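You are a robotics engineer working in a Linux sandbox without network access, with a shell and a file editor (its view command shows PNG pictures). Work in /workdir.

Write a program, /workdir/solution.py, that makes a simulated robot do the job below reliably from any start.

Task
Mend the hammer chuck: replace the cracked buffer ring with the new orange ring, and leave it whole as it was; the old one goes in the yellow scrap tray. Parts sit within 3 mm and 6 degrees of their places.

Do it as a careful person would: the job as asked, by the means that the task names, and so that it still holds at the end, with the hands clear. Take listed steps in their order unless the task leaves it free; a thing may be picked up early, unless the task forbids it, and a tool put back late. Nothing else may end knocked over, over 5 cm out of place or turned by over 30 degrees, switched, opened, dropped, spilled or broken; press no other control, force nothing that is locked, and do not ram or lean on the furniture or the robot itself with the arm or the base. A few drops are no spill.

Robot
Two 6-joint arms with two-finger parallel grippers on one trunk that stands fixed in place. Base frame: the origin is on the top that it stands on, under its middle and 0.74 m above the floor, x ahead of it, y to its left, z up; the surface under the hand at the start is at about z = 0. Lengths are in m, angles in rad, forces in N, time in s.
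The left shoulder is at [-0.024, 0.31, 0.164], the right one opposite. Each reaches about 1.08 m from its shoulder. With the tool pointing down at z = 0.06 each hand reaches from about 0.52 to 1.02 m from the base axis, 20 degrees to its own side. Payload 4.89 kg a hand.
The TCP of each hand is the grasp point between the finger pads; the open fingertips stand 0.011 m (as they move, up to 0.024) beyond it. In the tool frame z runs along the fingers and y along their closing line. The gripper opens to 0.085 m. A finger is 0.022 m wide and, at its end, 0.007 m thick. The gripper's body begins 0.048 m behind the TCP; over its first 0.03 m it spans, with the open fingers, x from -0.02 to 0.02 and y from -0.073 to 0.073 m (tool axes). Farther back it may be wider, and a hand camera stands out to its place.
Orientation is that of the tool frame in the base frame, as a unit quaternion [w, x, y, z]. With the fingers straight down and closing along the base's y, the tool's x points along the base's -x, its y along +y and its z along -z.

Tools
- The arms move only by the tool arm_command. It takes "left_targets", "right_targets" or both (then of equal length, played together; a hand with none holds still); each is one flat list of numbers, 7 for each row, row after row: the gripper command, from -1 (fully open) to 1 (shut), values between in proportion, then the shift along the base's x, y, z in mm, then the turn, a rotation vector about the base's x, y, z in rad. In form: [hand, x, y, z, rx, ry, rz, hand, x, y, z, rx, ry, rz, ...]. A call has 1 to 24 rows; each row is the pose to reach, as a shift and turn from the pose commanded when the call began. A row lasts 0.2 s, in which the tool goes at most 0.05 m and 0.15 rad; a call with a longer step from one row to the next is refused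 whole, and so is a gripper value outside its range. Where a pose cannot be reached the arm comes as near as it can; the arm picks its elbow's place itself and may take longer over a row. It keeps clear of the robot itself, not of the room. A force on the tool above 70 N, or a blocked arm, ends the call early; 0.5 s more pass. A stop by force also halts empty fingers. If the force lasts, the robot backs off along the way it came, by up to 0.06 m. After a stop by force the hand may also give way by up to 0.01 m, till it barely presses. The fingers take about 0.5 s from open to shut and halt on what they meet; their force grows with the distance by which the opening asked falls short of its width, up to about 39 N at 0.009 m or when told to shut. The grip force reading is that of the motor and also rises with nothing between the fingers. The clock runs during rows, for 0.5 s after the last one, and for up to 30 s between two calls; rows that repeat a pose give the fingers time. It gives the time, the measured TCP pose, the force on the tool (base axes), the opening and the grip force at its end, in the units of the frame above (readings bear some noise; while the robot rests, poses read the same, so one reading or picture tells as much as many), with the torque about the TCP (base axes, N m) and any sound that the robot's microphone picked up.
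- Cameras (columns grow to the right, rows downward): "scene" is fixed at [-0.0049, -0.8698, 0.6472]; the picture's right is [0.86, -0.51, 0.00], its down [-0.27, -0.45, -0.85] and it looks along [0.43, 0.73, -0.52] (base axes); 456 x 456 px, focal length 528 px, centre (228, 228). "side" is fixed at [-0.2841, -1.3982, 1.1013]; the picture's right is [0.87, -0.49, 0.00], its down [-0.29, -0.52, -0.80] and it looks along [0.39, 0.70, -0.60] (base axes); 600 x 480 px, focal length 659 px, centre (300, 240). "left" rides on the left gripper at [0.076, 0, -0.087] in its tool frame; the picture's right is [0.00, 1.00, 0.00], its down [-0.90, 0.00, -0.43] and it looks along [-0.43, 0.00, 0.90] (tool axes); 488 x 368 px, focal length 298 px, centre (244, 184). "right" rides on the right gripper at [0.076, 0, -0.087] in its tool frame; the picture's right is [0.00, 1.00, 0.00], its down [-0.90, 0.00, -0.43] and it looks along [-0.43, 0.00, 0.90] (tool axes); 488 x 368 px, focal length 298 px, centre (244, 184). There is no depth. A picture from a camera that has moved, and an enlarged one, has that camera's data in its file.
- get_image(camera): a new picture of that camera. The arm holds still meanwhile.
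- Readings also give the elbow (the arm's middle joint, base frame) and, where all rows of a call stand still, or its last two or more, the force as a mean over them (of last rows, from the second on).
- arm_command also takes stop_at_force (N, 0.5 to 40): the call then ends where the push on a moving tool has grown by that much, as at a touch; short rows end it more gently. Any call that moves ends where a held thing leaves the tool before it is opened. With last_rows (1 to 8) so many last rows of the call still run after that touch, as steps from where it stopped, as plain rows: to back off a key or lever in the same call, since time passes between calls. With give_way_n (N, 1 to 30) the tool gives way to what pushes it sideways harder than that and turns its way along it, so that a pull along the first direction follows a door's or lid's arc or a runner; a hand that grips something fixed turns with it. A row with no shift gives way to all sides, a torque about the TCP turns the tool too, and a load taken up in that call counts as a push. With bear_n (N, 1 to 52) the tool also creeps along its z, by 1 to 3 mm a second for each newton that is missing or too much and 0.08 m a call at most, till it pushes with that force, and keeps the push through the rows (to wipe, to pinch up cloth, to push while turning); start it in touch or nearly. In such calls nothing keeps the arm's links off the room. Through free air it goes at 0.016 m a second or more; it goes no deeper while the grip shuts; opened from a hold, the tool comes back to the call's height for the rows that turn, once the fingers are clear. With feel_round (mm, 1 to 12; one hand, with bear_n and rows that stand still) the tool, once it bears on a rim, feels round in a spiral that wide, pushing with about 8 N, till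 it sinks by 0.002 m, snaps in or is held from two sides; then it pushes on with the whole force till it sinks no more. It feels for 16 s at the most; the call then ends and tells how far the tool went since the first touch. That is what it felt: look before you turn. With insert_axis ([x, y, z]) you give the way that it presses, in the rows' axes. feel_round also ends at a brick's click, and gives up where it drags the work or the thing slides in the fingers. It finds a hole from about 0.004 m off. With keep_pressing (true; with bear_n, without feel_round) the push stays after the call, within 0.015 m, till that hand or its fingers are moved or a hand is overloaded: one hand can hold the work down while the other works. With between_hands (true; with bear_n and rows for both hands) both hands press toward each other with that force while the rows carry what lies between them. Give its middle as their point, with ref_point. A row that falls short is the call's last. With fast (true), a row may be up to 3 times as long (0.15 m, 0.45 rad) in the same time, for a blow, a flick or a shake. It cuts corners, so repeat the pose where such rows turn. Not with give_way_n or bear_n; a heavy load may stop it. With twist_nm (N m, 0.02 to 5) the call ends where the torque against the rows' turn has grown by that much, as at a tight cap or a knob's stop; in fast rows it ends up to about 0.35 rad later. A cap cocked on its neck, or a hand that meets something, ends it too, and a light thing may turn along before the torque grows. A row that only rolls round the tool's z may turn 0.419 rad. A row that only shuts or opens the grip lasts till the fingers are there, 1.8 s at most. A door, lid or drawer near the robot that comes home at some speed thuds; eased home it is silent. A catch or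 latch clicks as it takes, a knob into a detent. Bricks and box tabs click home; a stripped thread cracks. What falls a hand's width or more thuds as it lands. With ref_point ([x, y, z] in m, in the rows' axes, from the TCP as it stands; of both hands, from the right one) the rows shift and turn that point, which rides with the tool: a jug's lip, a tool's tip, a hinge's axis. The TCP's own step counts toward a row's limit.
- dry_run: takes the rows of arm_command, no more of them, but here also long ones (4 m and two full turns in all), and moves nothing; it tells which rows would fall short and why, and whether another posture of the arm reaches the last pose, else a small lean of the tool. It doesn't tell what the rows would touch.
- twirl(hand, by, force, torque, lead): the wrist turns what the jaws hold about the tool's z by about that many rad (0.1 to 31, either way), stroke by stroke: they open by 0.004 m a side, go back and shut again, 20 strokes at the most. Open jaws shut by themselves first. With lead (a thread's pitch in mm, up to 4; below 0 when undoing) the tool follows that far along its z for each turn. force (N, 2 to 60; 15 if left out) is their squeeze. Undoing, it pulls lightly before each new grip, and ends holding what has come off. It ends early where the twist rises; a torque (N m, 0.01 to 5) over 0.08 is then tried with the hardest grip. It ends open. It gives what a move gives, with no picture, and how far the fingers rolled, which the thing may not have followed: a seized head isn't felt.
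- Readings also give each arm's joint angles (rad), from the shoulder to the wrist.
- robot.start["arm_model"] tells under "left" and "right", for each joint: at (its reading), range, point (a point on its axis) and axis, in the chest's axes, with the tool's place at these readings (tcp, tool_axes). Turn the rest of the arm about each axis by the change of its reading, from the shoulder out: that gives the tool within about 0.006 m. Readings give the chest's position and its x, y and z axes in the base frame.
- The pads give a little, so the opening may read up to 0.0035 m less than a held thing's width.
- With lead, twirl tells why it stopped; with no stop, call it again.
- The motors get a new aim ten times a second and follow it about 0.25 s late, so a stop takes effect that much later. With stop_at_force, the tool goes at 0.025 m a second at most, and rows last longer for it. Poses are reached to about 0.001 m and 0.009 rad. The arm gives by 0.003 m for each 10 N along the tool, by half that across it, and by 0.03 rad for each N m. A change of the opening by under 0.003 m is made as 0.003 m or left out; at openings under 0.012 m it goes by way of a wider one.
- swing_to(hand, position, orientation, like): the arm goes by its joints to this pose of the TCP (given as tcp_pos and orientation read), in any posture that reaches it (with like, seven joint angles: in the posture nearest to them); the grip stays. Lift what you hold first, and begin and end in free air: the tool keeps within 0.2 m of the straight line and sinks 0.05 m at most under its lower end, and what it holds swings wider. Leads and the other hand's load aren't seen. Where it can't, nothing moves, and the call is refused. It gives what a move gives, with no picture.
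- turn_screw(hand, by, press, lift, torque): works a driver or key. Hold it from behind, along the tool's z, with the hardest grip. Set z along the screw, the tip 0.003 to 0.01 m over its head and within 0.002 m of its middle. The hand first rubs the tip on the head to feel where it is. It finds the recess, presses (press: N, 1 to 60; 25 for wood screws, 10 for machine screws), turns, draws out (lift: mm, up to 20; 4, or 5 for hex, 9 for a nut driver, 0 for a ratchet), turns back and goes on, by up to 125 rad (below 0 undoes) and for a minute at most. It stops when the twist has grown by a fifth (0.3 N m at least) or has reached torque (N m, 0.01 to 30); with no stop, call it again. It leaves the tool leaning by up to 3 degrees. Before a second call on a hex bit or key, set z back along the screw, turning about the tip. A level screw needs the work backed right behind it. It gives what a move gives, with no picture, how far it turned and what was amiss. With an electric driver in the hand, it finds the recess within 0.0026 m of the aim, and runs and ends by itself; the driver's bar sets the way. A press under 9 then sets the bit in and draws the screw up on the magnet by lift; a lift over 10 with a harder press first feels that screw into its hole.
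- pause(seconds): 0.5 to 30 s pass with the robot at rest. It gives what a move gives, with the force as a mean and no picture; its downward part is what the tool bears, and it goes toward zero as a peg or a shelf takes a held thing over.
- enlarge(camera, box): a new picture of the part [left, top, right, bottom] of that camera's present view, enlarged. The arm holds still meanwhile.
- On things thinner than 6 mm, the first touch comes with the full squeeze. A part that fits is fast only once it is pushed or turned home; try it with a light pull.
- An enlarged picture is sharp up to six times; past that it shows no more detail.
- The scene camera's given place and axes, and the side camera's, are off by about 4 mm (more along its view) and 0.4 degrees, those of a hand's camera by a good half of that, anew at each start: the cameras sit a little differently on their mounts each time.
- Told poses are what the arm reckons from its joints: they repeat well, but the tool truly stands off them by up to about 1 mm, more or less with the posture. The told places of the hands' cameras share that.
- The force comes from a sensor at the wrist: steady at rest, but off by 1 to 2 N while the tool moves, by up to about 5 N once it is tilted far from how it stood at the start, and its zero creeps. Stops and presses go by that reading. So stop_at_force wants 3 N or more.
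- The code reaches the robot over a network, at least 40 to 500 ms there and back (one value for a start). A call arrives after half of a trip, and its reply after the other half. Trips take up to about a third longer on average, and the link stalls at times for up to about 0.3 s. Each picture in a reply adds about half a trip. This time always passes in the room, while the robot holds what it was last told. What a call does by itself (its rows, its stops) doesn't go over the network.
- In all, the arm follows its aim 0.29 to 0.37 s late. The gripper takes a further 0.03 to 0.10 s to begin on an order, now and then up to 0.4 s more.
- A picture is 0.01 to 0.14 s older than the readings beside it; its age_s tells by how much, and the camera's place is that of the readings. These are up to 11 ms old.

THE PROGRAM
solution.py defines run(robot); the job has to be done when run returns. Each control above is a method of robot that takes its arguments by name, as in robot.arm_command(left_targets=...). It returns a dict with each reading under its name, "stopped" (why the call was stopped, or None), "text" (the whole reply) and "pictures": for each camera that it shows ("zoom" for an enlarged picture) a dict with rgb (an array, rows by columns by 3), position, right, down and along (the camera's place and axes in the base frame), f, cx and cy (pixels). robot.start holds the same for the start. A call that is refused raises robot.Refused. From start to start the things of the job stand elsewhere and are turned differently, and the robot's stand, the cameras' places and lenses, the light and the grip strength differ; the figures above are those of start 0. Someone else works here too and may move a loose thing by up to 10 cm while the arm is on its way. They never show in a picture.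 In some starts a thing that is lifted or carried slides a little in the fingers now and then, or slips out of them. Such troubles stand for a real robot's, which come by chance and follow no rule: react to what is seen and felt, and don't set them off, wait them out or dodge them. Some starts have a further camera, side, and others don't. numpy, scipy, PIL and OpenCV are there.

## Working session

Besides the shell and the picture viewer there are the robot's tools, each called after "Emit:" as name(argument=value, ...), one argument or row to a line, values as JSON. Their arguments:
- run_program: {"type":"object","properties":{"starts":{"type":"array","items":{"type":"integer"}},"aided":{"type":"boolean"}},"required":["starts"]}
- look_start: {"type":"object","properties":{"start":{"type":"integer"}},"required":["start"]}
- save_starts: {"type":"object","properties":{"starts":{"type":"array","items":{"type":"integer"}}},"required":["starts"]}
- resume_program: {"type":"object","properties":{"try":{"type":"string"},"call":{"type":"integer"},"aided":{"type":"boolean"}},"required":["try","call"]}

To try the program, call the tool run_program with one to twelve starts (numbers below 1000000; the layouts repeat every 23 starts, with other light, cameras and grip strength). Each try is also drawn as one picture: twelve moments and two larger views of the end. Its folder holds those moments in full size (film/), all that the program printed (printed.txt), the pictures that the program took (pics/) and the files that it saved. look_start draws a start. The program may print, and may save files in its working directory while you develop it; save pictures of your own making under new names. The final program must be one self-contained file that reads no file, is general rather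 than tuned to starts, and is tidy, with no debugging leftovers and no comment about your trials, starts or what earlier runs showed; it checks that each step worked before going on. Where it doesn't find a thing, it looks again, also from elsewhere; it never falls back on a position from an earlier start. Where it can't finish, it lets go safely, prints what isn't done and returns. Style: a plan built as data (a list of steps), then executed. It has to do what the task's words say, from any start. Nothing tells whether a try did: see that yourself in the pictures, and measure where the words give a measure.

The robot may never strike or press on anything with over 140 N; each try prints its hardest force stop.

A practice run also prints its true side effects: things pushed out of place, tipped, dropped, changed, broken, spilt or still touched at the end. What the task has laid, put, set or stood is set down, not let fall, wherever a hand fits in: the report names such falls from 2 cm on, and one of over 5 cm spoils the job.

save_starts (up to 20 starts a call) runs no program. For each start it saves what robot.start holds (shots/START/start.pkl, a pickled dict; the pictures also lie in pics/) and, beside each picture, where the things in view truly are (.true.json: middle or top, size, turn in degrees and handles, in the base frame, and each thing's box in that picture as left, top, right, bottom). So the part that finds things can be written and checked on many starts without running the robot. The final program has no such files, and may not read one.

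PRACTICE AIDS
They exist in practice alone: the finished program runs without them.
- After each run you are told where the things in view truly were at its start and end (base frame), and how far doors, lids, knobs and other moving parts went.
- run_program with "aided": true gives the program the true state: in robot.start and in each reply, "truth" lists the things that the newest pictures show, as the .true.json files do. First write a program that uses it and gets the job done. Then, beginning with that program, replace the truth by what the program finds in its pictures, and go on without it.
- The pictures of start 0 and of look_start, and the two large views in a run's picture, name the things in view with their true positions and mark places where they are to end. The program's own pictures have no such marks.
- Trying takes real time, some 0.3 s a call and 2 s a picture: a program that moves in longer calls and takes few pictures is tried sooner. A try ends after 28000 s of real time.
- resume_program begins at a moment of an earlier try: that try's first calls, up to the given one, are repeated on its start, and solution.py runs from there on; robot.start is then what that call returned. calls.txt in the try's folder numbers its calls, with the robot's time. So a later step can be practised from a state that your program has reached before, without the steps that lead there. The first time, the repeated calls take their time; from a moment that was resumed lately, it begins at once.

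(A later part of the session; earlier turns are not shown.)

```bash
cd /workdir && grep -nE "TROUBLE|^bring|^spot|^search|take_over|calibrate" runs/032_start11/log.txt | cut -c1-150 | head -120
```

```text
28:take_over [] (None, 'right') 0.0s
35:take_over [] (None, 'right') 0.0s
43:spot_on_spindle ['dust cap'] True (300.4 -194.3 120.0) az1.00 ERR(1.4 1.7 0.0) tilt0 5 0.2s
65:calibrate ['barrel'] (-1.1 -1.2 0.6)(0.5 0.3 -2.4) 1.0s
72:spot_on_spindle ['dust cap'] True (298.6 -194.9 120.0) az1.00 ERR(-0.4 1.1 0.0) tilt0 5 0.2s
98:spot ['dust cap'] True (276.3 -69.5 12.0) az1.00 ERR(0.3 1.5 0.0) tilt0 4 0.3s
99:bring ['dust cap', 'bench'] (None, 'right') 2.3s
100:take_over [] (None, 'right') 0.0s
108:spot_on_spindle ['grip sleeve'] True (298.6 -195.2 83.0) az1.00 ERR(-0.4 0.8 0.0) tilt0 4 0.2s
132:spot ['grip sleeve'] True (171.2 -153.8 25.0) az1.00 ERR(0.2 1.2 0.0) tilt0 3 0.5s
133:bring ['grip sleeve', 'bench'] (None, 'right') 1.3s
134:take_over [] (None, 'right') 0.0s
142:spot_on_spindle ['stop ring'] True (298.5 -195.2 80.5) az1.00 ERR(-0.5 0.8 -0.5) tilt0 3 0.2s
147:pick ['stop ring'] TROUBLE it slipped out of the fingers
155:look_in_hand [] TROUBLE it is not seen between the fingers
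215:set_aside [] TROUBLE it slipped out of the fingers
224:spot ['stop ring'] False (312.2 6.1 172.7) az1.00 ERR(-20.8 1.1 91.7) tilt0 2 0.6s
246:take_over [] (None, 'right') 0.0s
251:spot_on_spindle ['stop ring'] False (312.2 6.1 172.7) az1.00 ERR(-20.8 1.1 91.7) tilt0 2 0.1s
317:take_over [] (None, 'right') 0.0s
341:take_over [] (None, 'right') 0.0s
351:spot ['stop ring'] False (450.6 -211.8 41.8) az0.25 ERR(117.6 -216.8 -39.2) tilt0 2 2.1s
373:take_over [] (None, 'right') 0.0s
383:spot ['stop ring'] False (448.5 -216.0 23.7) az0.25 ERR(115.5 -221.0 -57.3) tilt0 2 2.0s
405:take_over [] (None, 'right') 0.0s
415:spot ['stop ring'] False (467.0 -220.3 38.7) az0.25 ERR(134.0 -225.3 -42.3) tilt0 2 1.5s
549:take_over [] (None, 'left') 0.0s
573:take_over [] (None, 'left') 0.0s
583:spot ['stop ring'] False (453.3 -212.9 23.8) az0.24 ERR(120.3 -217.9 -57.2) tilt0 2 2.6s
605:take_over [] (None, 'left') 0.0s
615:spot ['stop ring'] False (448.1 -210.6 23.8) az0.24 ERR(115.1 -215.6 -57.2) tilt0 2 2.6s
637:take_over [] (None, 'left') 0.0s
647:spot ['stop ring'] False (480.6 -225.3 23.8) az0.25 ERR(147.6 -230.3 -57.2) tilt0 2 1.6s
782:search ['stop ring'] TROUBLE the stop ring is nowhere to be seen
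785:spot ['barrel'] False (298.5 -195.2 64.0) az1.00 ERR(-34.5 -200.2 0.0) tilt0 2 0.0s
799:spot ['stop ring'] False (480.6 -225.3 23.8) az0.25 ERR(147.6 -230.3 -57.2) tilt0 2 0.8s
821:take_over [] (None, 'left') 0.0s
827:spot_on_spindle ['stop ring'] True (332.7 7.8 80.5) az1.00 ERR(-0.3 2.8 -0.5) tilt0 3 0.2s
828:take_over [] (None, 'left') 0.0s
836:spot_on_spindle ['stop ring'] True (332.6 7.7 80.5) az1.00 ERR(-0.4 2.7 -0.5) tilt0 3 0.2s
858:calibrate ['barrel'] (-0.0 0.8 2.1)(-0.8 -0.8 1.7) 0.7s
865:spot_on_spindle ['stop ring'] True (333.4 7.2 80.5) az1.00 ERR(0.4 2.2 -0.5) tilt0 3 0.2s
889:spot ['stop ring'] True (204.9 0.3 4.5) az1.00 ERR(0.9 2.3 -0.5) tilt0 2 0.2s
890:bring ['stop ring', 'bench'] (None, 'left') 132.4s
891:take_over [] (None, 'left') 0.0s
899:spot_on_spindle ['cracked ring'] True (333.4 6.8 69.0) az1.00 ERR(0.4 1.8 0.0) tilt0 2 0.2s
915:spot ['tray'] True (447.5 -254.0 15.0) az1.00 ERR(0.5 2.0 -0.0) tilt0 1 0.5s
926:spot ['tray'] True (447.8 -254.0 15.0) az1.00 ERR(0.8 2.0 -0.0) tilt0 1 0.4s
930:spot ['cracked ring'] True (447.9 -252.1 11.0) az1.00 ERR(0.9 1.9 0.0) tilt0 1 0.2s
931:bring ['cracked ring', 'tray'] (None, 'left') 1.9s
932:take_over [] (None, 'left') 0.0s
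939:spot ['orange ring'] True (446.1 -365.1 7.0) az1.00 ERR(0.1 2.9 0.0) tilt0 1 0.2s
944:spot ['orange ring'] True (446.1 -365.8 7.0) az1.00 ERR(0.1 2.2 0.0) tilt0 1 0.2s
964:spot ['barrel'] True (333.4 6.9 64.0) az1.00 ERR(0.4 1.9 0.0) tilt0 1 0.1s
979:look_in_hand [] TROUBLE it is not seen between the fingers
980:work_over [] TROUBLE it is not seen between the fingers
981:slide_on [] TROUBLE it is not seen between the fingers
989:spot_on_spindle ['orange ring'] True (333.6 7.0 69.0) az1.00 ERR(0.6 2.0 0.0) tilt0 2 0.2s
990:bring ['orange ring', 'spindle'] (None, 'left') 2.1s
991:take_over [] (None, 'left') 0.0s
998:spot ['stop ring'] True (205.1 0.6 4.5) az1.00 ERR(1.1 2.6 -0.5) tilt0 2 0.1s
1003:spot ['stop ring'] True (205.0 0.3 4.5) az1.00 ERR(1.0 2.3 -0.5) tilt0 2 0.2s
1022:spot ['barrel'] True (333.4 6.9 64.0) az1.00 ERR(0.4 1.9 0.0) tilt0 2 0.1s
1038:spot_on_spindle ['stop ring'] True (333.4 7.0 80.5) az1.00 ERR(0.4 2.0 -0.5) tilt0 3 0.2s
1039:bring ['stop ring', 'spindle'] (None, 'left') 1.8s
1040:take_over [] (None, 'left') 0.0s
1047:spot ['grip sleeve'] True (171.6 -153.0 25.0) az1.00 ERR(0.6 2.0 0.0) tilt0 3 0.6s
1052:spot ['grip sleeve'] True (171.8 -153.4 25.0) az1.00 ERR(0.8 1.6 0.0) tilt0 3 0.6s
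1071:spot ['barrel'] True (333.5 6.9 64.0) az1.00 ERR(0.5 1.9 0.0) tilt0 3 0.1s
1088:spot_on_spindle ['grip sleeve'] True (333.3 7.2 83.0) az1.00 ERR(0.3 2.2 0.0) tilt0 4 0.2s
1089:bring ['grip sleeve', 'spindle'] (None, 'left') 2.7s
1090:take_over [] (None, 'left') 0.0s
1097:spot ['dust cap'] True (276.8 -68.5 12.0) az1.00 ERR(0.8 2.5 0.0) tilt0 4 0.4s
1108:spot ['dust cap'] False (276.8 -68.5 12.0) az1.00 ERR(-19.2 91.5 0.0) tilt0 4 1.2s
1137:pick ['dust cap'] TROUBLE it is no longer under the hand
1142:spot ['dust cap'] True (297.0 -157.7 12.0) az1.00 ERR(1.0 2.3 0.0) tilt0 4 0.3s
1143:take_over [] (None, 'left') 0.0s
1150:spot ['dust cap'] True (296.8 -157.4 12.0) az1.00 ERR(0.8 2.6 0.0) tilt0 4 0.3s
1155:spot ['dust cap'] True (296.8 -158.0 12.0) az1.00 ERR(0.8 2.0 0.0) tilt0 4 0.3s
1175:spot ['barrel'] True (333.6 7.1 64.0) az1.00 ERR(0.6 2.1 0.0) tilt0 4 0.1s
1212:spot_on_spindle ['dust cap'] True (334.0 7.5 120.0) az1.00 ERR(1.0 2.5 0.0) tilt0 5 0.2s
1213:bring ['dust cap', 'spindle'] (None, 'left') 20.3s
```

View /workdir/runs/032_start11/film.png

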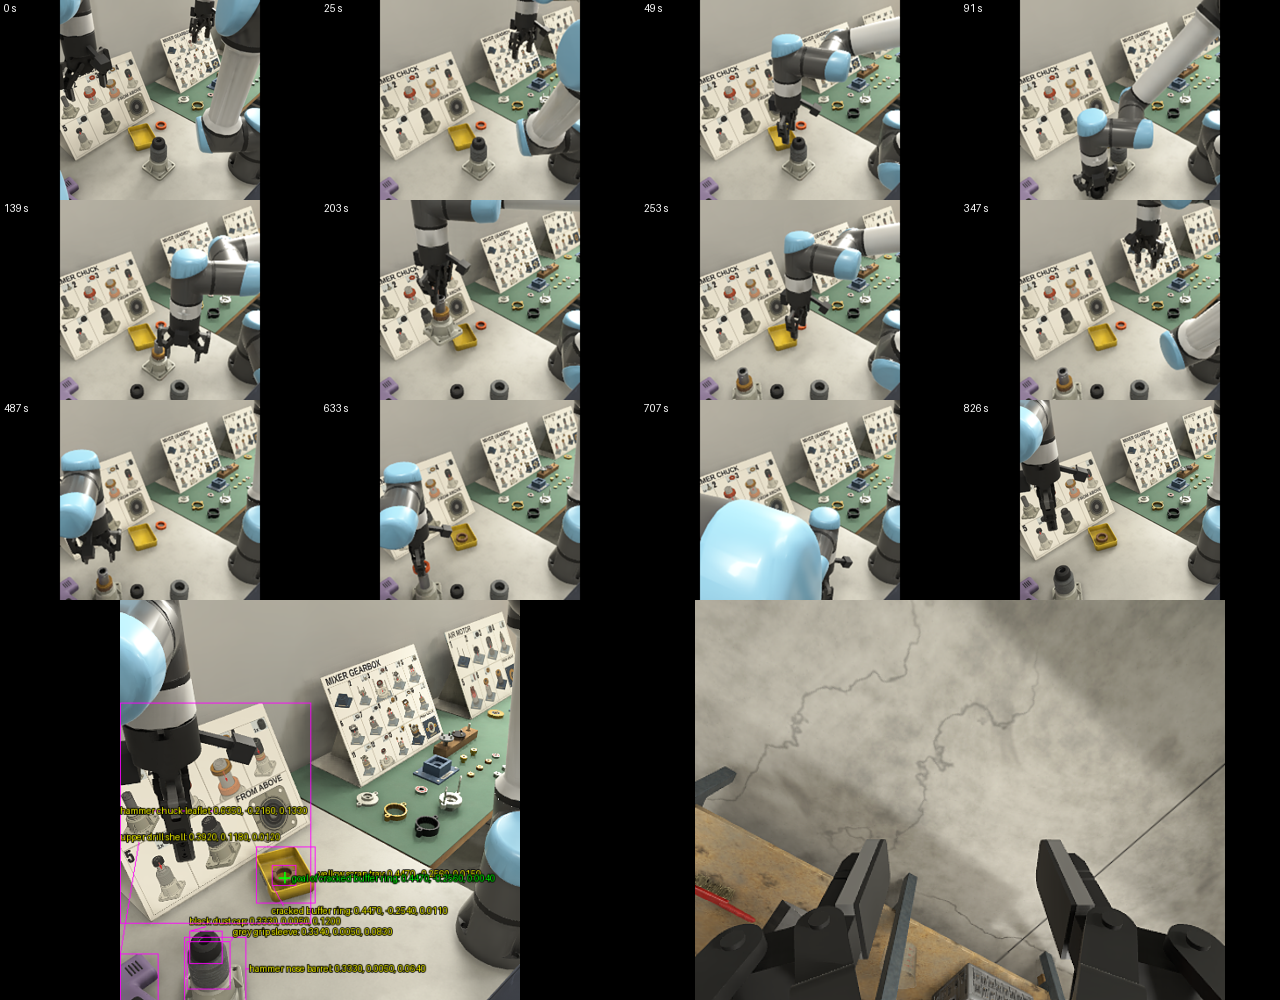

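```bash
cd /workdir && sed -n 142,226p runs/032_start11/log.txt | grep -v "^fit" | cut -c1-220
```

```text
spot_on_spindle ['stop ring'] True (298.5 -195.2 80.5) az1.00 ERR(-0.5 0.8 -0.5) tilt0 3 0.2s
   #99 t148 r (298.3 -194.9 190.4) F [0.2, 0.2, 0.0] w61.2 gf0.0   
   #100 t153 r (298.9 -194.9 98.6) F [0.2, 0.0, 0.2] w61.2 gf0.1 {'stop_at_force': 7}  
   #101 t155 r (298.7 -195.1 98.7) F [0.3, 0.3, 0.1] w46.9 gf23.3   
   #102 t157 r (298.2 -195.8 123.4) F [-0.6, 0.2, -0.3] w29.9 gf24.0 {'stop_at_force': 8} stopped in row 7 (right hand): the held thing left the tool; the commanded pose is now the 
pick ['stop ring'] TROUBLE it slipped out of the fingers
   #103 t159 r (298.1 -195.8 189.7) F [0.6, 0.1, -13.6] w29.9 gf24.3   
   #104 t161 r (298.1 -195.8 189.7) F [0.3, 0.1, -13.6] w29.9 gf24.4   
   #105 get_image right
   #106 enlarge right
   #107 enlarge right
look_in_hand [] TROUBLE it is not seen between the fingers
choose ['stop ring'] (400.3 -109.9 22.8) yaw 2.09 tilt (0.0 0.0 -0.0) 0.0s
   #109 t165 r (375.6 -66.5 190.0) F [-0.3, -0.5, -13.7] w29.7 gf23.5   
   #110 get_image right
confirm [] False 0.0s
choose ['stop ring'] (330.3 -324.9 22.8) yaw 1.83 tilt (0.0 0.0 -0.0) 0.0s
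   #112 t168 r (317.0 -276.8 190.2) F [0.0, 0.6, -13.7] w29.7 gf23.5   
   #113 get_image right
confirm [] False 0.0s
choose ['stop ring'] (370.3 -79.9 22.8) yaw 1.83 tilt (0.0 0.0 -0.0) 0.0s
   #115 t172 r (357.2 -31.4 189.8) F [0.0, -0.1, -13.7] w29.7 gf23.6   
   #116 get_image right
confirm [] False 0.0s
choose ['stop ring'] (400.0 -80.3 22.8) yaw 0.00 tilt (-0.0 -0.0 0.0) 0.0s
   #118 t178 r (450.4 -80.6 190.3) F [-0.2, 0.0, -13.5] w29.7 gf23.7   
   #119 get_image right
confirm [] False 0.0s
choose ['stop ring'] (429.8 -115.2 22.8) yaw -0.52 tilt (-0.0 -0.0 0.0) 0.0s
   #121 t180 r (473.1 -140.0 190.0) F [0.0, 0.4, -13.6] w29.7 gf23.2   
   #122 get_image right
confirm [] False 0.0s
choose ['stop ring'] (364.9 -50.3 22.8) yaw -0.26 tilt (-0.0 -0.0 0.0) 0.0s
   #124 t183 r (413.4 -63.3 189.8) F [0.4, 0.2, -13.8] w29.7 gf24.0   
   #125 get_image right
confirm [] False 0.0s
   #127 t191 r (360.3 -120.3 330.4) F [0.3, 0.7, -13.6] w29.7 gf24.0   
   #128 get_image right
   #130 t195 r (359.3 -299.8 330.1) F [-0.1, 0.1, -13.1] w29.7 gf23.8   
   #131 get_image right
   #133 t198 r (360.4 -499.9 329.1) F [-0.1, 0.3, -13.3] w29.7 gf23.8   
   #134 get_image right
   #136 t203 r (359.6 -99.9 330.5) F [0.3, 0.1, -13.4] w29.7 gf24.2   
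   #137 get_image right
   #139 t208 r (360.6 -400.0 330.0) F [-0.1, 0.6, -13.7] w29.7 gf24.0   
   #140 get_image right
   #142 t214 r (361.7 -312.6 330.3) F [0.2, 0.2, -13.7] w29.7 gf23.1   
   #143 t216 r (359.9 -300.6 329.5) F [0.1, -0.2, -13.5] w29.7 gf23.5   
   #144 get_image right
choose ['stop ring'] (350.2 -350.2 22.8) yaw 1.05 tilt (0.0 -0.0 0.0) 0.0s
   #146 t219 r (375.5 -306.3 190.1) F [0.1, 0.3, -13.1] w29.7 gf24.0   
   #147 get_image right
confirm [] False 0.0s
choose ['stop ring'] (430.2 -85.2 22.8) yaw 1.05 tilt (0.0 -0.0 0.0) 0.0s
   #149 t223 r (454.5 -41.8 190.2) F [0.2, -0.4, -13.7] w29.7 gf23.5   
   #150 get_image right
confirm [] False 0.0s
choose ['stop ring'] (395.3 -49.9 22.8) yaw 2.09 tilt (0.0 0.0 -0.0) 0.0s
   #152 t227 r (370.5 -7.3 189.5) F [0.1, 0.0, -13.4] w29.7 gf23.8   
   #153 get_image right
confirm [] False 0.0s
choose ['stop ring'] (460.3 -124.9 22.8) yaw 2.09 tilt (0.0 0.0 -0.0) 0.0s
   #155 t230 r (435.4 -81.2 190.2) F [0.1, 0.5, -13.4] w29.7 gf23.7   
   #156 get_image right
confirm [] False 0.0s
choose ['stop ring'] (185.3 -54.9 22.8) yaw 2.09 tilt (0.0 0.0 -0.0) 0.0s
   #158 t234 r (160.1 -12.2 190.2) F [0.4, 0.3, -13.4] w29.7 gf23.3   
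   #159 get_image right
confirm [] False 0.0s
choose ['stop ring'] (355.2 -19.8 22.8) yaw 2.62 tilt (0.0 0.0 -0.0) 0.0s
   #161 t237 r (312.5 6.3 191.1) F [0.1, 0.3, 0.3] w0.0 gf19.1  stopped in row 9 (right hand): the held thing left the tool; the commanded pose is now the 
set_aside [] TROUBLE it slipped out of the fingers
   #162 t238 r (312.4 6.3 190.9) F [0.0, -0.1, 0.0] w0.0 gf19.2   
   #163 t240 r (312.4 6.2 190.9) F [0.0, 0.0, 0.3] w59.6 gf0.0   
   #164 get_image right
   #165 enlarge right
spot ['stop ring'] False (312.2 6.1 172.7) az1.00 ERR(-20.8 1.1 91.7) tilt0 2 0.6s
   #166 enlarge right
```

```bash
cd /workdir && for s in 13 14 16 18 20; do echo "== $s"; grep -nE "look_in_hand.*(orange|dust cap|TROUBLE)|TROUBLE" runs/032_start$s/log.txt | cut -c1-140; done; echo; cat runs/032_*/log.txt | grep -oE "look_in_hand \[\] [a-z]+ [a-z]+ .* w[0-9.]+" | awk '{print $3,$4,$NF}' | sort | awk '{k=$1" "$2; v=substr($3,2)+0; if(!(k in mn)||v<mn[k])mn[k]=v; if(v>mx[k])mx[k]=v} END{for(k in mn)print k,mn[k],mx[k]}'
```

```text
== 13
39:pick ['dust cap'] TROUBLE the dust cap is not where it was
95:look_in_hand [] dust cap hold (-0.8 -1.2 25.1) lean 0.4 w44.0 ERR(-1.2 -1.5 0.9) tilt0 0.2s
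256:look_in_hand [] orange ring hold (2.0 0.2 23.9) lean -8.6 w43.7 ERR(1.6 0.1 -0.3) tilt8 0.2s
261:look_in_hand [] orange ring hold (1.9 0.2 24.0) lean -8.7 w43.7 ERR(1.5 0.1 -0.2) tilt8 0.2s
262:slide_on [] TROUBLE it sits badly in the fingers
267:look_in_hand [] orange ring hold (1.8 0.2 26.5) lean -8.7 w30.1 ERR(1.5 0.1 -0.5) tilt8 0.2s
304:look_in_hand [] orange ring hold (0.9 1.3 23.8) lean -0.3 w43.1 ERR(0.4 1.5 -0.3) tilt1 0.2s
309:look_in_hand [] orange ring hold (0.9 1.3 23.8) lean -0.3 w43.1 ERR(0.4 1.5 -0.3) tilt1 0.2s
319:look_in_hand [] orange ring hold (1.0 1.4 23.8) lean -0.4 w43.1 ERR(0.3 0.9 -0.4) tilt1 0.2s
330:look_in_hand [] TROUBLE it is not seen between the fingers
331:work_over [] TROUBLE it is not seen between the fingers
332:slide_on [] TROUBLE it is not seen between the fingers
471:look_in_hand [] dust cap hold (-1.4 1.5 24.7) lean 0.7 w42.5 ERR(-0.4 1.4 0.7) tilt0 0.2s
476:look_in_hand [] dust cap hold (-1.4 1.5 24.9) lean 0.8 w42.5 ERR(-0.5 1.4 0.9) tilt0 0.2s
486:look_in_hand [] dust cap hold (-1.3 1.5 25.1) lean 0.8 w42.5 ERR(-0.5 1.4 1.2) tilt0 0.2s
493:look_in_hand [] dust cap hold (-1.4 1.4 24.6) lean 0.8 w42.5 ERR(-0.5 1.6 0.3) tilt0 0.2s
498:look_in_hand [] dust cap hold (-0.8 1.5 23.9) lean -0.2 w44.0 ERR(-0.7 1.8 0.0) tilt0 0.2s
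503:look_in_hand [] dust cap hold (-0.7 1.6 24.4) lean -0.0 w44.0 ERR(-0.7 1.8 0.0) tilt0 0.2s
508:look_in_hand [] dust cap hold (-0.2 1.4 24.1) lean -0.4 w44.0 ERR(0.4 1.8 -0.1) tilt0 0.2s
== 14
84:look_in_hand [] dust cap hold (0.1 -0.5 26.0) lean 0.6 w43.9 ERR(-0.8 -0.5 1.2) tilt1 0.2s
249:pick ['orange ring'] TROUBLE it is no longer under the hand
275:look_in_hand [] orange ring hold (-0.2 -0.1 23.3) lean -0.4 w43.9 ERR(-0.3 -0.3 -0.3) tilt0 0.2s
280:look_in_hand [] orange ring hold (-0.2 -0.0 23.3) lean -0.3 w43.9 ERR(-0.2 -0.3 -0.3) tilt0 0.2s
290:look_in_hand [] orange ring hold (0.1 0.3 23.0) lean -0.3 w43.9 ERR(-0.2 -0.1 -0.9) tilt0 0.2s
299:look_in_hand [] orange ring hold (0.9 -0.0 18.8) lean -16.5 w47.5 ERR(-0.0 -1.0 -0.7) tilt16 0.2s
304:look_in_hand [] orange ring hold (-0.8 0.5 14.7) lean -16.2 w47.5 ERR(0.5 -0.8 -0.8) tilt16 0.2s
309:look_in_hand [] orange ring hold (-2.5 0.0 10.4) lean -15.4 w47.2 ERR(0.2 -0.4 -0.7) tilt15 0.2s
314:look_in_hand [] orange ring hold (-4.4 0.4 6.4) lean -15.2 w47.2 ERR(0.2 -0.2 -0.8) tilt15 0.2s
315:work_over [] TROUBLE it does not go over the tip of the spindle
316:slide_on [] TROUBLE it does not go over the tip of the spindle
322:look_in_hand [] orange ring hold (-5.0 0.1 13.9) lean -15.1 w29.7 ERR(0.1 -0.0 -0.4) tilt15 0.2s
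358:look_in_hand [] orange ring hold (-0.1 0.1 23.4) lean -0.6 w42.9 ERR(0.2 -0.2 -0.6) tilt0 0.2s
363:look_in_hand [] orange ring hold (-0.1 0.2 23.5) lean -0.6 w42.9 ERR(0.2 -0.2 -0.5) tilt0 0.2s
373:look_in_hand [] orange ring hold (0.1 0.1 23.3) lean -0.7 w42.9 ERR(0.4 -0.2 0.1) tilt0 0.2s
384:look_in_hand [] TROUBLE it is not seen between the fingers
385:work_over [] TROUBLE it is not seen between the fingers
386:slide_on [] TROUBLE it is not seen between the fingers
527:look_in_hand [] dust cap hold (-0.9 0.2 25.9) lean 0.8 w41.9 ERR(-1.1 -0.6 0.6) tilt0 0.2s
532:look_in_hand [] dust cap hold (-1.1 0.2 26.1) lean 1.0 w41.9 ERR(-1.2 -0.5 0.8) tilt0 0.2s
542:look_in_hand [] dust cap hold (-1.3 0.3 26.1) lean 0.9 w41.9 ERR(-1.7 0.0 0.9) tilt0 0.2s
549:look_in_hand [] dust cap hold (-1.0 0.5 26.0) lean 1.1 w41.9 ERR(-0.8 0.1 1.1) tilt0 0.2s
554:look_in_hand [] dust cap hold (0.3 0.2 24.7) lean -1.1 w43.9 ERR(0.1 -0.4 -0.3) tilt0 0.2s
559:look_in_hand [] dust cap hold (-0.4 0.4 25.4) lean 0.1 w43.9 ERR(-1.0 -0.4 0.1) tilt0 0.2s
564:look_in_hand [] dust cap hold (-0.4 0.3 25.4) lean -0.2 w43.9 ERR(-0.9 -0.2 0.3) tilt0 0.2s
== 16
83:look_in_hand [] dust cap hold (-1.3 -0.8 26.2) lean 1.1 w43.6 ERR(-1.5 -1.1 0.3) tilt0 0.2s
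229:look_in_hand [] orange ring hold (-1.7 0.8 24.6) lean 8.2 w44.8 ERR(-0.3 0.9 0.6) tilt9 0.2s
234:look_in_hand [] orange ring hold (-1.6 0.8 24.6) lean 8.0 w44.8 ERR(-0.3 0.9 0.6) tilt9 0.2s
235:slide_on [] TROUBLE it sits badly in the fingers
240:look_in_hand [] orange ring hold (-1.9 0.8 27.4) lean 8.3 w30.8 ERR(-0.5 1.0 0.6) tilt9 0.2s
276:look_in_hand [] orange ring hold (0.5 0.4 23.6) lean -0.9 w44.8 ERR(-0.4 0.8 -0.0) tilt0 0.2s
281:look_in_hand [] orange ring hold (0.4 0.5 23.8) lean -0.9 w44.8 ERR(-0.4 0.9 0.2) tilt0 0.2s
291:look_in_hand [] orange ring hold (0.5 0.6 24.2) lean -0.8 w44.8 ERR(0.1 1.1 0.2) tilt0 0.2s
300:look_in_hand [] orange ring hold (-0.7 0.6 22.2) lean 5.3 w48.4 ERR(-0.6 1.2 -0.5) tilt8 0.2s
305:look_in_hand [] orange ring hold (-0.4 0.6 23.4) lean 4.3 w48.0 ERR(-0.4 1.2 0.8) tilt5 0.2s
439:look_in_hand [] dust cap hold (-1.2 0.5 25.6) lean 1.1 w42.4 ERR(-1.0 0.9 0.3) tilt1 0.2s
444:look_in_hand [] dust cap hold (-1.2 0.5 25.5) lean 1.3 w42.4 ERR(-0.9 0.9 0.2) tilt1 0.2s
454:look_in_hand [] dust cap hold (-1.2 0.6 25.4) lean 1.2 w42.4 ERR(-0.3 0.7 0.8) tilt0 0.2s
461:look_in_hand [] dust cap hold (-1.2 0.4 25.2) lean 0.9 w42.4 ERR(-0.8 1.1 0.2) tilt0 0.2s
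466:look_in_hand [] dust cap hold (-0.9 0.5 24.7) lean 8.2 w43.6 ERR(0.5 0.9 -0.3) tilt9 0.2s
471:look_in_hand [] dust cap hold (-0.9 0.6 25.0) lean 3.9 w43.6 ERR(-0.6 1.1 -0.0) tilt4 0.2s
476:look_in_hand [] dust cap hold (0.1 0.2 25.0) lean -0.7 w43.6 ERR(-0.4 0.9 0.9) tilt0 0.2s
481:look_in_hand [] dust cap hold (1.2 0.6 24.1) lean -3.4 w43.6 ERR(0.3 1.2 0.1) tilt2 0.2s
== 18
75:look_in_hand [] dust cap hold (0.8 -1.1 24.7) lean 1.2 w43.7 ERR(-0.7 -1.3 0.8) tilt0 0.2s
231:look_in_hand [] orange ring hold (0.3 0.8 24.4) lean -0.1 w44.0 ERR(0.2 1.4 -0.3) tilt1 0.2s
236:look_in_hand [] orange ring hold (0.5 0.8 24.3) lean -0.2 w44.0 ERR(0.4 1.4 -0.3) tilt0 0.2s
246:look_in_hand [] orange ring hold (0.2 0.9 24.4) lean -0.6 w44.0 ERR(0.6 1.4 0.2) tilt0 0.2s
255:look_in_hand [] orange ring hold (-0.6 0.9 25.9) lean -1.7 w47.7 ERR(0.1 1.6 -0.3) tilt3 0.2s
387:look_in_hand [] dust cap hold (-1.4 0.8 25.3) lean 1.5 w42.5 ERR(-1.4 1.9 1.2) tilt0 0.2s
392:look_in_hand [] dust cap hold (-1.4 0.8 25.4) lean 1.5 w42.5 ERR(-1.4 1.9 1.3) tilt0 0.2s
402:look_in_hand [] dust cap hold (-1.1 0.8 24.9) lean 1.4 w42.5 ERR(-0.7 0.9 0.4) tilt0 0.2s
409:look_in_hand [] dust cap hold (-0.8 0.5 25.2) lean 1.3 w42.5 ERR(-0.6 1.7 1.0) tilt0 0.2s
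414:look_in_hand [] dust cap hold (-0.1 0.6 24.6) lean 0.3 w43.7 ERR(-0.5 1.4 -0.5) tilt1 0.2s
419:look_in_hand [] dust cap hold (0.4 0.7 24.3) lean 0.5 w43.7 ERR(-0.4 1.6 -0.1) tilt1 0.2s
424:look_in_hand [] dust cap hold (8.3 1.1 18.8) lean -8.1 w43.7 ERR(6.3 1.1 -5.1) tilt1 0.2s
429:look_in_hand [] dust cap hold (5.1 -0.1 19.4) lean -3.8 w43.7 ERR(4.3 0.8 -4.8) tilt0 0.2s
434:look_in_hand [] dust cap hold (4.5 -0.5 17.1) lean -3.8 w43.7 ERR(4.3 0.5 -5.1) tilt0 0.2s
439:look_in_hand [] dust cap hold (5.2 0.1 19.6) lean -10.9 w43.7 ERR(3.6 1.2 -0.9) tilt0 0.2s
444:look_in_hand [] dust cap hold (4.4 0.6 19.3) lean -9.2 w43.7 ERR(4.0 1.2 -2.2) tilt0 0.2s
449:look_in_hand [] dust cap hold (-0.2 0.6 20.5) lean -2.1 w43.7 ERR(0.4 0.7 -1.0) tilt0 0.2s
478:look_in_hand [] dust cap hold (-2.0 1.1 34.4) lean 0.8 w44.4 ERR(-2.6 1.3 3.3) tilt5 0.2s
483:look_in_hand [] dust cap hold (-1.6 1.2 33.9) lean 1.1 w44.4 ERR(-2.2 1.3 2.9) tilt5 0.2s
484:slide_on [] TROUBLE it sits badly in the fingers
489:look_in_hand [] dust cap hold (-2.4 1.2 34.6) lean 0.9 w44.4 ERR(-2.9 1.4 3.7) tilt5 0.2s
525:look_in_hand [] dust cap hold (-0.7 0.8 25.5) lean 1.5 w41.4 ERR(-1.4 1.4 0.2) tilt0 0.2s
530:look_in_hand [] dust cap hold (-0.8 0.8 25.6) lean 1.5 w41.4 ERR(-1.5 1.3 0.3) tilt0 0.2s
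540:look_in_hand [] dust cap hold (-0.1 0.5 25.3) lean 1.6 w41.4 ERR(-0.2 1.0 0.1) tilt0 0.2s
547:look_in_hand [] dust cap hold (-0.2 0.7 25.4) lean 1.9 w41.4 ERR(-0.9 1.2 0.0) tilt0 0.2s
552:look_in_hand [] dust cap hold (0.4 0.9 24.6) lean -0.4 w43.7 ERR(-0.6 1.6 -0.2) tilt1 0.2s
557:look_in_hand [] dust cap hold (0.5 0.8 24.9) lean -0.2 w43.7 ERR(-0.7 1.4 -0.0) tilt1 0.2s
562:look_in_hand [] dust cap hold (1.4 1.0 24.0) lean -1.1 w43.7 ERR(0.2 1.2 -0.4) tilt1 0.2s
== 20
84:look_in_hand [] dust cap hold (-0.6 -0.7 25.7) lean 0.7 w44.1 ERR(-1.2 -0.8 1.0) tilt0 0.2s
231:look_in_hand [] orange ring hold (0.6 -0.0 23.2) lean -0.8 w42.4 ERR(1.6 -0.5 -0.2) tilt0 0.2s
236:look_in_hand [] orange ring hold (0.7 -0.0 23.1) lean -0.8 w42.4 ERR(1.7 -0.5 -0.3) tilt0 0.2s
246:look_in_hand [] orange ring hold (0.6 -0.1 23.0) lean -0.6 w42.4 ERR(1.9 0.4 -1.0) tilt0 0.2s
255:look_in_hand [] orange ring hold (-2.4 -0.3 21.9) lean -4.4 w46.8 ERR(-2.2 -0.4 3.2) tilt7 0.2s
260:look_in_hand [] orange ring hold (0.2 -0.3 18.7) lean -3.9 w48.1 ERR(1.2 -0.3 0.7) tilt6 0.2s
265:look_in_hand [] orange ring hold (-0.3 0.1 18.3) lean 0.6 w47.7 ERR(1.3 -0.3 -0.7) tilt2 0.2s
402:look_in_hand [] TROUBLE it is not seen between the fingers
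403:pick ['dust cap'] TROUBLE it is not seen between the fingers
469:look_in_hand [] dust cap hold (-1.0 1.2 25.4) lean 0.9 w42.4 ERR(-0.4 1.8 0.2) tilt0 0.2s
474:look_in_hand [] dust cap hold (-1.0 1.2 25.4) lean 0.9 w42.4 ERR(-0.4 1.8 0.2) tilt0 0.2s
484:look_in_hand [] dust cap hold (-1.1 1.1 25.0) lean 1.0 w42.4 ERR(-0.1 1.6 0.8) tilt0 0.2s
491:look_in_hand [] dust cap hold (-1.4 1.0 25.2) lean 1.0 w42.4 ERR(-0.2 1.6 0.1) tilt1 0.2s
496:look_in_hand [] dust cap hold (0.0 1.1 24.5) lean -0.5 w43.7 ERR(0.4 1.6 -0.1) tilt1 0.2s
501:look_in_hand [] dust cap hold (-0.4 1.2 24.5) lean -0.2 w43.7 ERR(-0.0 1.8 0.2) tilt1 0.2s
506:look_in_hand [] dust cap hold (-0.3 1.0 24.7) lean -0.4 w43.7 ERR(0.1 1.7 -0.3) tilt1 0.2s

stop ring 46.6 46.9
dust cap 41.4 44.4
orange ring 29.7 48.4
grip sleeve 57.5 58.1
cracked ring 27.3 31.2
```

```bash
cd /workdir && sed -n 408,478p runs/032_start18/log.txt | cut -c1-170 | grep -vE "get_image|enlarge"; echo ======; sed -n 388,412p runs/032_start20/log.txt | cut -c1-170; cat mont.py; ls runs/032_start18/pics | tail -60 | tr '\n' ' '
```

```text
fit [] (333.9 -213.0 135.9) shape 0.73 col 0.80 az1.000 0.1s
look_in_hand [] dust cap hold (-0.8 0.5 25.2) lean 1.3 w42.5 ERR(-0.6 1.7 1.0) tilt0 0.2s
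   #273 t411 l (333.0 -212.9 149.1) F [-0.1, -0.3, 2.6] w43.7 gf6.1 {'stop_at_force': 6}  
fit [] (333.4 -212.9 124.5) shape 0.70 col 0.84 az1.000 0.1s
look_in_hand [] dust cap hold (-0.1 0.6 24.6) lean 0.3 w43.7 ERR(-0.5 1.4 -0.5) tilt1 0.2s
   #276 t414 l (333.2 -213.2 142.4) F [-1.3, -2.7, 2.0] w43.7 gf6.1 {'stop_at_force': 6}  
fit [] (333.6 -212.8 118.1) shape 0.74 col 0.85 az1.000 0.1s
look_in_hand [] dust cap hold (0.4 0.7 24.3) lean 0.5 w43.7 ERR(-0.4 1.6 -0.1) tilt1 0.2s
   #279 t418 l (333.2 -213.2 136.0) F [-1.5, -3.2, 2.1] w43.7 gf6.6 {'stop_at_force': 6}  
fit [] (329.9 -205.6 117.2) shape 0.52 col 0.83 az0.991 0.1s
look_in_hand [] dust cap hold (8.3 1.1 18.8) lean -8.1 w43.7 ERR(6.3 1.1 -5.1) tilt1 0.2s
   #282 t421 l (332.7 -212.4 133.2) F [0.4, -3.9, 3.5] w43.7 gf6.8 {'stop_at_force': 6}  
fit [] (330.1 -208.2 113.8) shape 0.62 col 0.73 az0.998 0.1s
look_in_hand [] dust cap hold (5.1 -0.1 19.4) lean -3.8 w43.7 ERR(4.3 0.8 -4.8) tilt0 0.2s
   #285 t424 l (332.6 -211.9 131.2) F [-0.5, -2.4, 6.0] w43.7 gf6.4 {'stop_at_force': 6}  
fit [] (329.9 -208.4 114.1) shape 0.62 col 0.74 az0.998 0.1s
look_in_hand [] dust cap hold (4.5 -0.5 17.1) lean -3.8 w43.7 ERR(4.3 0.5 -5.1) tilt0 0.2s
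   #288 t427 l (332.6 -211.8 130.7) F [-0.1, -0.6, 1.1] w43.7 gf6.3 {'stop_at_force': 6} stopped in row 9 (left hand): the force on the tool changed by as much as was ask
fit [] (330.1 -207.5 111.1) shape 0.58 col 0.79 az0.984 0.1s
look_in_hand [] dust cap hold (5.2 0.1 19.6) lean -10.9 w43.7 ERR(3.6 1.2 -0.9) tilt0 0.2s
   #291 t430 l (331.8 -211.2 130.6) F [1.4, -4.7, 3.1] w43.7 gf6.8 {'stop_at_force': 6}  
fit [] (330.1 -207.3 111.3) shape 0.55 col 0.82 az0.989 0.1s
look_in_hand [] dust cap hold (4.4 0.6 19.3) lean -9.2 w43.7 ERR(4.0 1.2 -2.2) tilt0 0.2s
   #294 t434 l (331.5 -210.8 130.5) F [3.1, -5.7, 6.9] w43.7 gf6.9 {'stop_at_force': 6}  
fit [] (332.2 -211.0 110.0) shape 0.69 col 0.80 az1.000 0.1s
look_in_hand [] dust cap hold (-0.2 0.6 20.5) lean -2.1 w43.7 ERR(0.4 0.7 -1.0) tilt0 0.2s
work_over [] (None, 'left') 1.7s
   #297 t436 l (331.4 -210.7 130.6) F [3.1, -6.1, 6.7] w43.7 gf29.8   
   #298 t438 l (331.4 -210.7 130.8) F [2.0, -5.5, 0.4] w43.7 gf30.4 {'stop_at_force': 28} stopped in row 9 (left hand): the force on the tool changed by as much as was as
   #299 t440 l (331.5 -210.8 130.8) F [0.5, 0.1, -0.1] w57.0 gf0.0   
   #300 t443 l (330.7 -208.4 189.7) F [0.7, 0.0, -0.5] w57.0 gf0.0   
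   #301 t444 l (330.6 -211.1 189.5) F [0.5, 0.5, -0.6] w57.0 gf0.1   
slide_on [] (None, 'left') 2.4s
fit [] (334.2 -212.5 1.1) shape 0.75 col 1.00 az1.000 0.1s
fit [] (334.2 -212.5 108.4) shape 0.75 col 0.99 az1.000 0.0s
spot_on_spindle ['dust cap'] True (334.4 -212.8 120.0) az1.00 ERR(2.4 -0.8 -2.0) tilt0 5 0.2s
take_over [] (None, 'left') 0.0s
   #304 t446 l (330.7 -211.1 189.5) F [0.4, 0.2, -0.5] w57.0 gf0.0   
choose ['dust cap'] (334.4 -212.8 132.5) yaw -1.05 tilt (0.0 -0.0 0.0) 0.0s
   #306 t448 l (334.9 -212.2 190.6) F [0.6, 0.3, -0.2] w57.0 gf0.1   
fit [] (333.9 -212.3 1.0) shape 0.72 col 1.00 az1.000 0.0s
fit [] (333.9 -212.3 108.2) shape 0.73 col 0.99 az1.000 0.0s
spot_on_spindle ['dust cap'] True (334.0 -212.6 120.0) az1.00 ERR(2.0 -0.6 -2.0) tilt0 5 0.2s
   #309 t450 l (334.3 -213.1 189.3) F [0.8, 0.3, -0.6] w57.0 gf0.1   
   #310 t455 l (334.0 -212.7 132.6) F [0.1, 0.2, 0.0] w57.0 gf0.1 {'stop_at_force': 7}  
   #311 t456 l (333.5 -213.1 132.8) F [-2.0, -1.7, 0.5] w43.7 gf5.4   
   #312 t460 l (333.6 -212.5 190.1) F [0.4, 0.3, -0.6] w44.4 gf9.0 {'stop_at_force': 28}  
fit [] (335.6 -213.8 155.7) shape 0.60 col 0.88 az1.000 0.1s
look_in_hand [] dust cap hold (-2.0 1.1 34.4) lean 0.8 w44.4 ERR(-2.6 1.3 3.3) tilt5 0.2s
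======
   #256 t454 l (469.8 -60.1 74.7) F [0.4, 0.6, -0.4] w57.5 gf0.0 {'stop_at_force': 7}  
   #257 get_image left
   #258 enlarge left
fit [] (469.8 -59.8 -0.8) shape 0.82 col 0.99 az1.000 0.1s
spot ['dust cap'] True (469.9 -59.4 12.0) az1.00 ERR(0.9 -0.4 0.0) tilt0 4 0.3s
   #259 t457 l (470.3 -58.8 74.7) F [0.6, 0.6, -0.5] w57.5 gf0.1   
   #260 t462 l (469.3 -59.6 24.1) F [0.4, 0.6, -0.4] w57.5 gf0.1 {'stop_at_force': 7}  
   #261 t464 l (469.3 -59.6 24.5) F [0.4, 0.2, -0.3] w43.3 gf0.1  stopped in row 3 (left hand): the held thing left the tool; the commanded pose is now the  
   #262 t469 l (469.3 -59.1 190.1) F [0.5, 0.6, -1.2] w41.6 gf0.1   
   #263 get_image left
   #264 enlarge left
fit [] (469.2 -61.3 159.5) shape 0.29 col 0.45 az0.989 0.1s
   #265 enlarge left
fit [] (470.2 -57.0 167.9) shape 0.34 col 0.31 az-0.007 0.1s
look_in_hand [] TROUBLE it is not seen between the fingers
pick ['dust cap'] TROUBLE it is not seen between the fingers
   #266 t472 l (469.2 -59.0 190.1) F [0.8, 0.3, -1.1] w0.0 gf33.7   
   #267 t474 l (469.2 -59.0 190.0) F [0.4, 0.3, -1.3] w56.5 gf0.0   
   #268 get_image left
   #269 enlarge left
fit [] (469.9 -60.5 -0.3) shape 0.50 col 0.48 az1.000 0.1s
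fit [] (469.3 -61.9 -2.3) shape 0.50 col 0.48 az0.999 0.1s
fit [] (469.3 -61.9 -2.8) shape 0.50 col 0.49 az0.999 0.1s
fit [] (469.3 -62.0 -3.0) shape 0.52 col 0.49 az0.999 0.1s
fit [] (462.8 -78.0 10.2) shape 0.35 col 0.46 az0.579 0.1s
import sys,glob
from PIL import Image,ImageDraw
out=sys.argv[1]; n=int(sys.argv[2]); fs=sys.argv[3:]
ims=[Image.open(f).convert('RGB') for f in fs]
w=max(i.width for i in ims);h=max(i.height for i in ims)
M=Image.new('RGB',(w*n,h*((len(ims)+n-1)//n)))
for k,(i,f) in enumerate(zip(ims,fs)):
    M.paste(i,((k%n)*w,(k//n)*h)); ImageDraw.Draw(M).text(((k%n)*w+3,(k//n)*h+3),f[-40:],fill=(255,0,255))
M.save(out)
353_zoom.json 353_zoom.png 354_left.json 354_left.png 355_zoom.json 355_zoom.png 357_left.json 357_left.png 358_zoom.json 358_zoom.png 361_left.json 361_left.png 369_left.json 369_left.png 370_zoom.json 370_zoom.png 374_left.json 374_left.png 375_zoom.json 375_zoom.png 378_left.json 378_left.png 379_zoom.json 379_zoom.png 384_left.json 384_left.png 385_zoom.json 385_zoom.png 386_left.json 386_left.png 387_zoom.json 387_zoom.png 390_left.json 390_left.png 391_zoom.json 391_zoom.png 392_left.json 392_left.png 393_zoom.json 393_zoom.png 397_left.json 397_left.png 398_zoom.json 398_zoom.png 400_left.json 400_left.png 401_zoom.json 401_zoom.png 404_left.json 404_left.png 405_zoom.json 405_zoom.png 407_left.json 407_left.png 408_zoom.json 408_zoom.png 414_left.json 414_left.png 415_zoom.json 415_zoom.png 
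```

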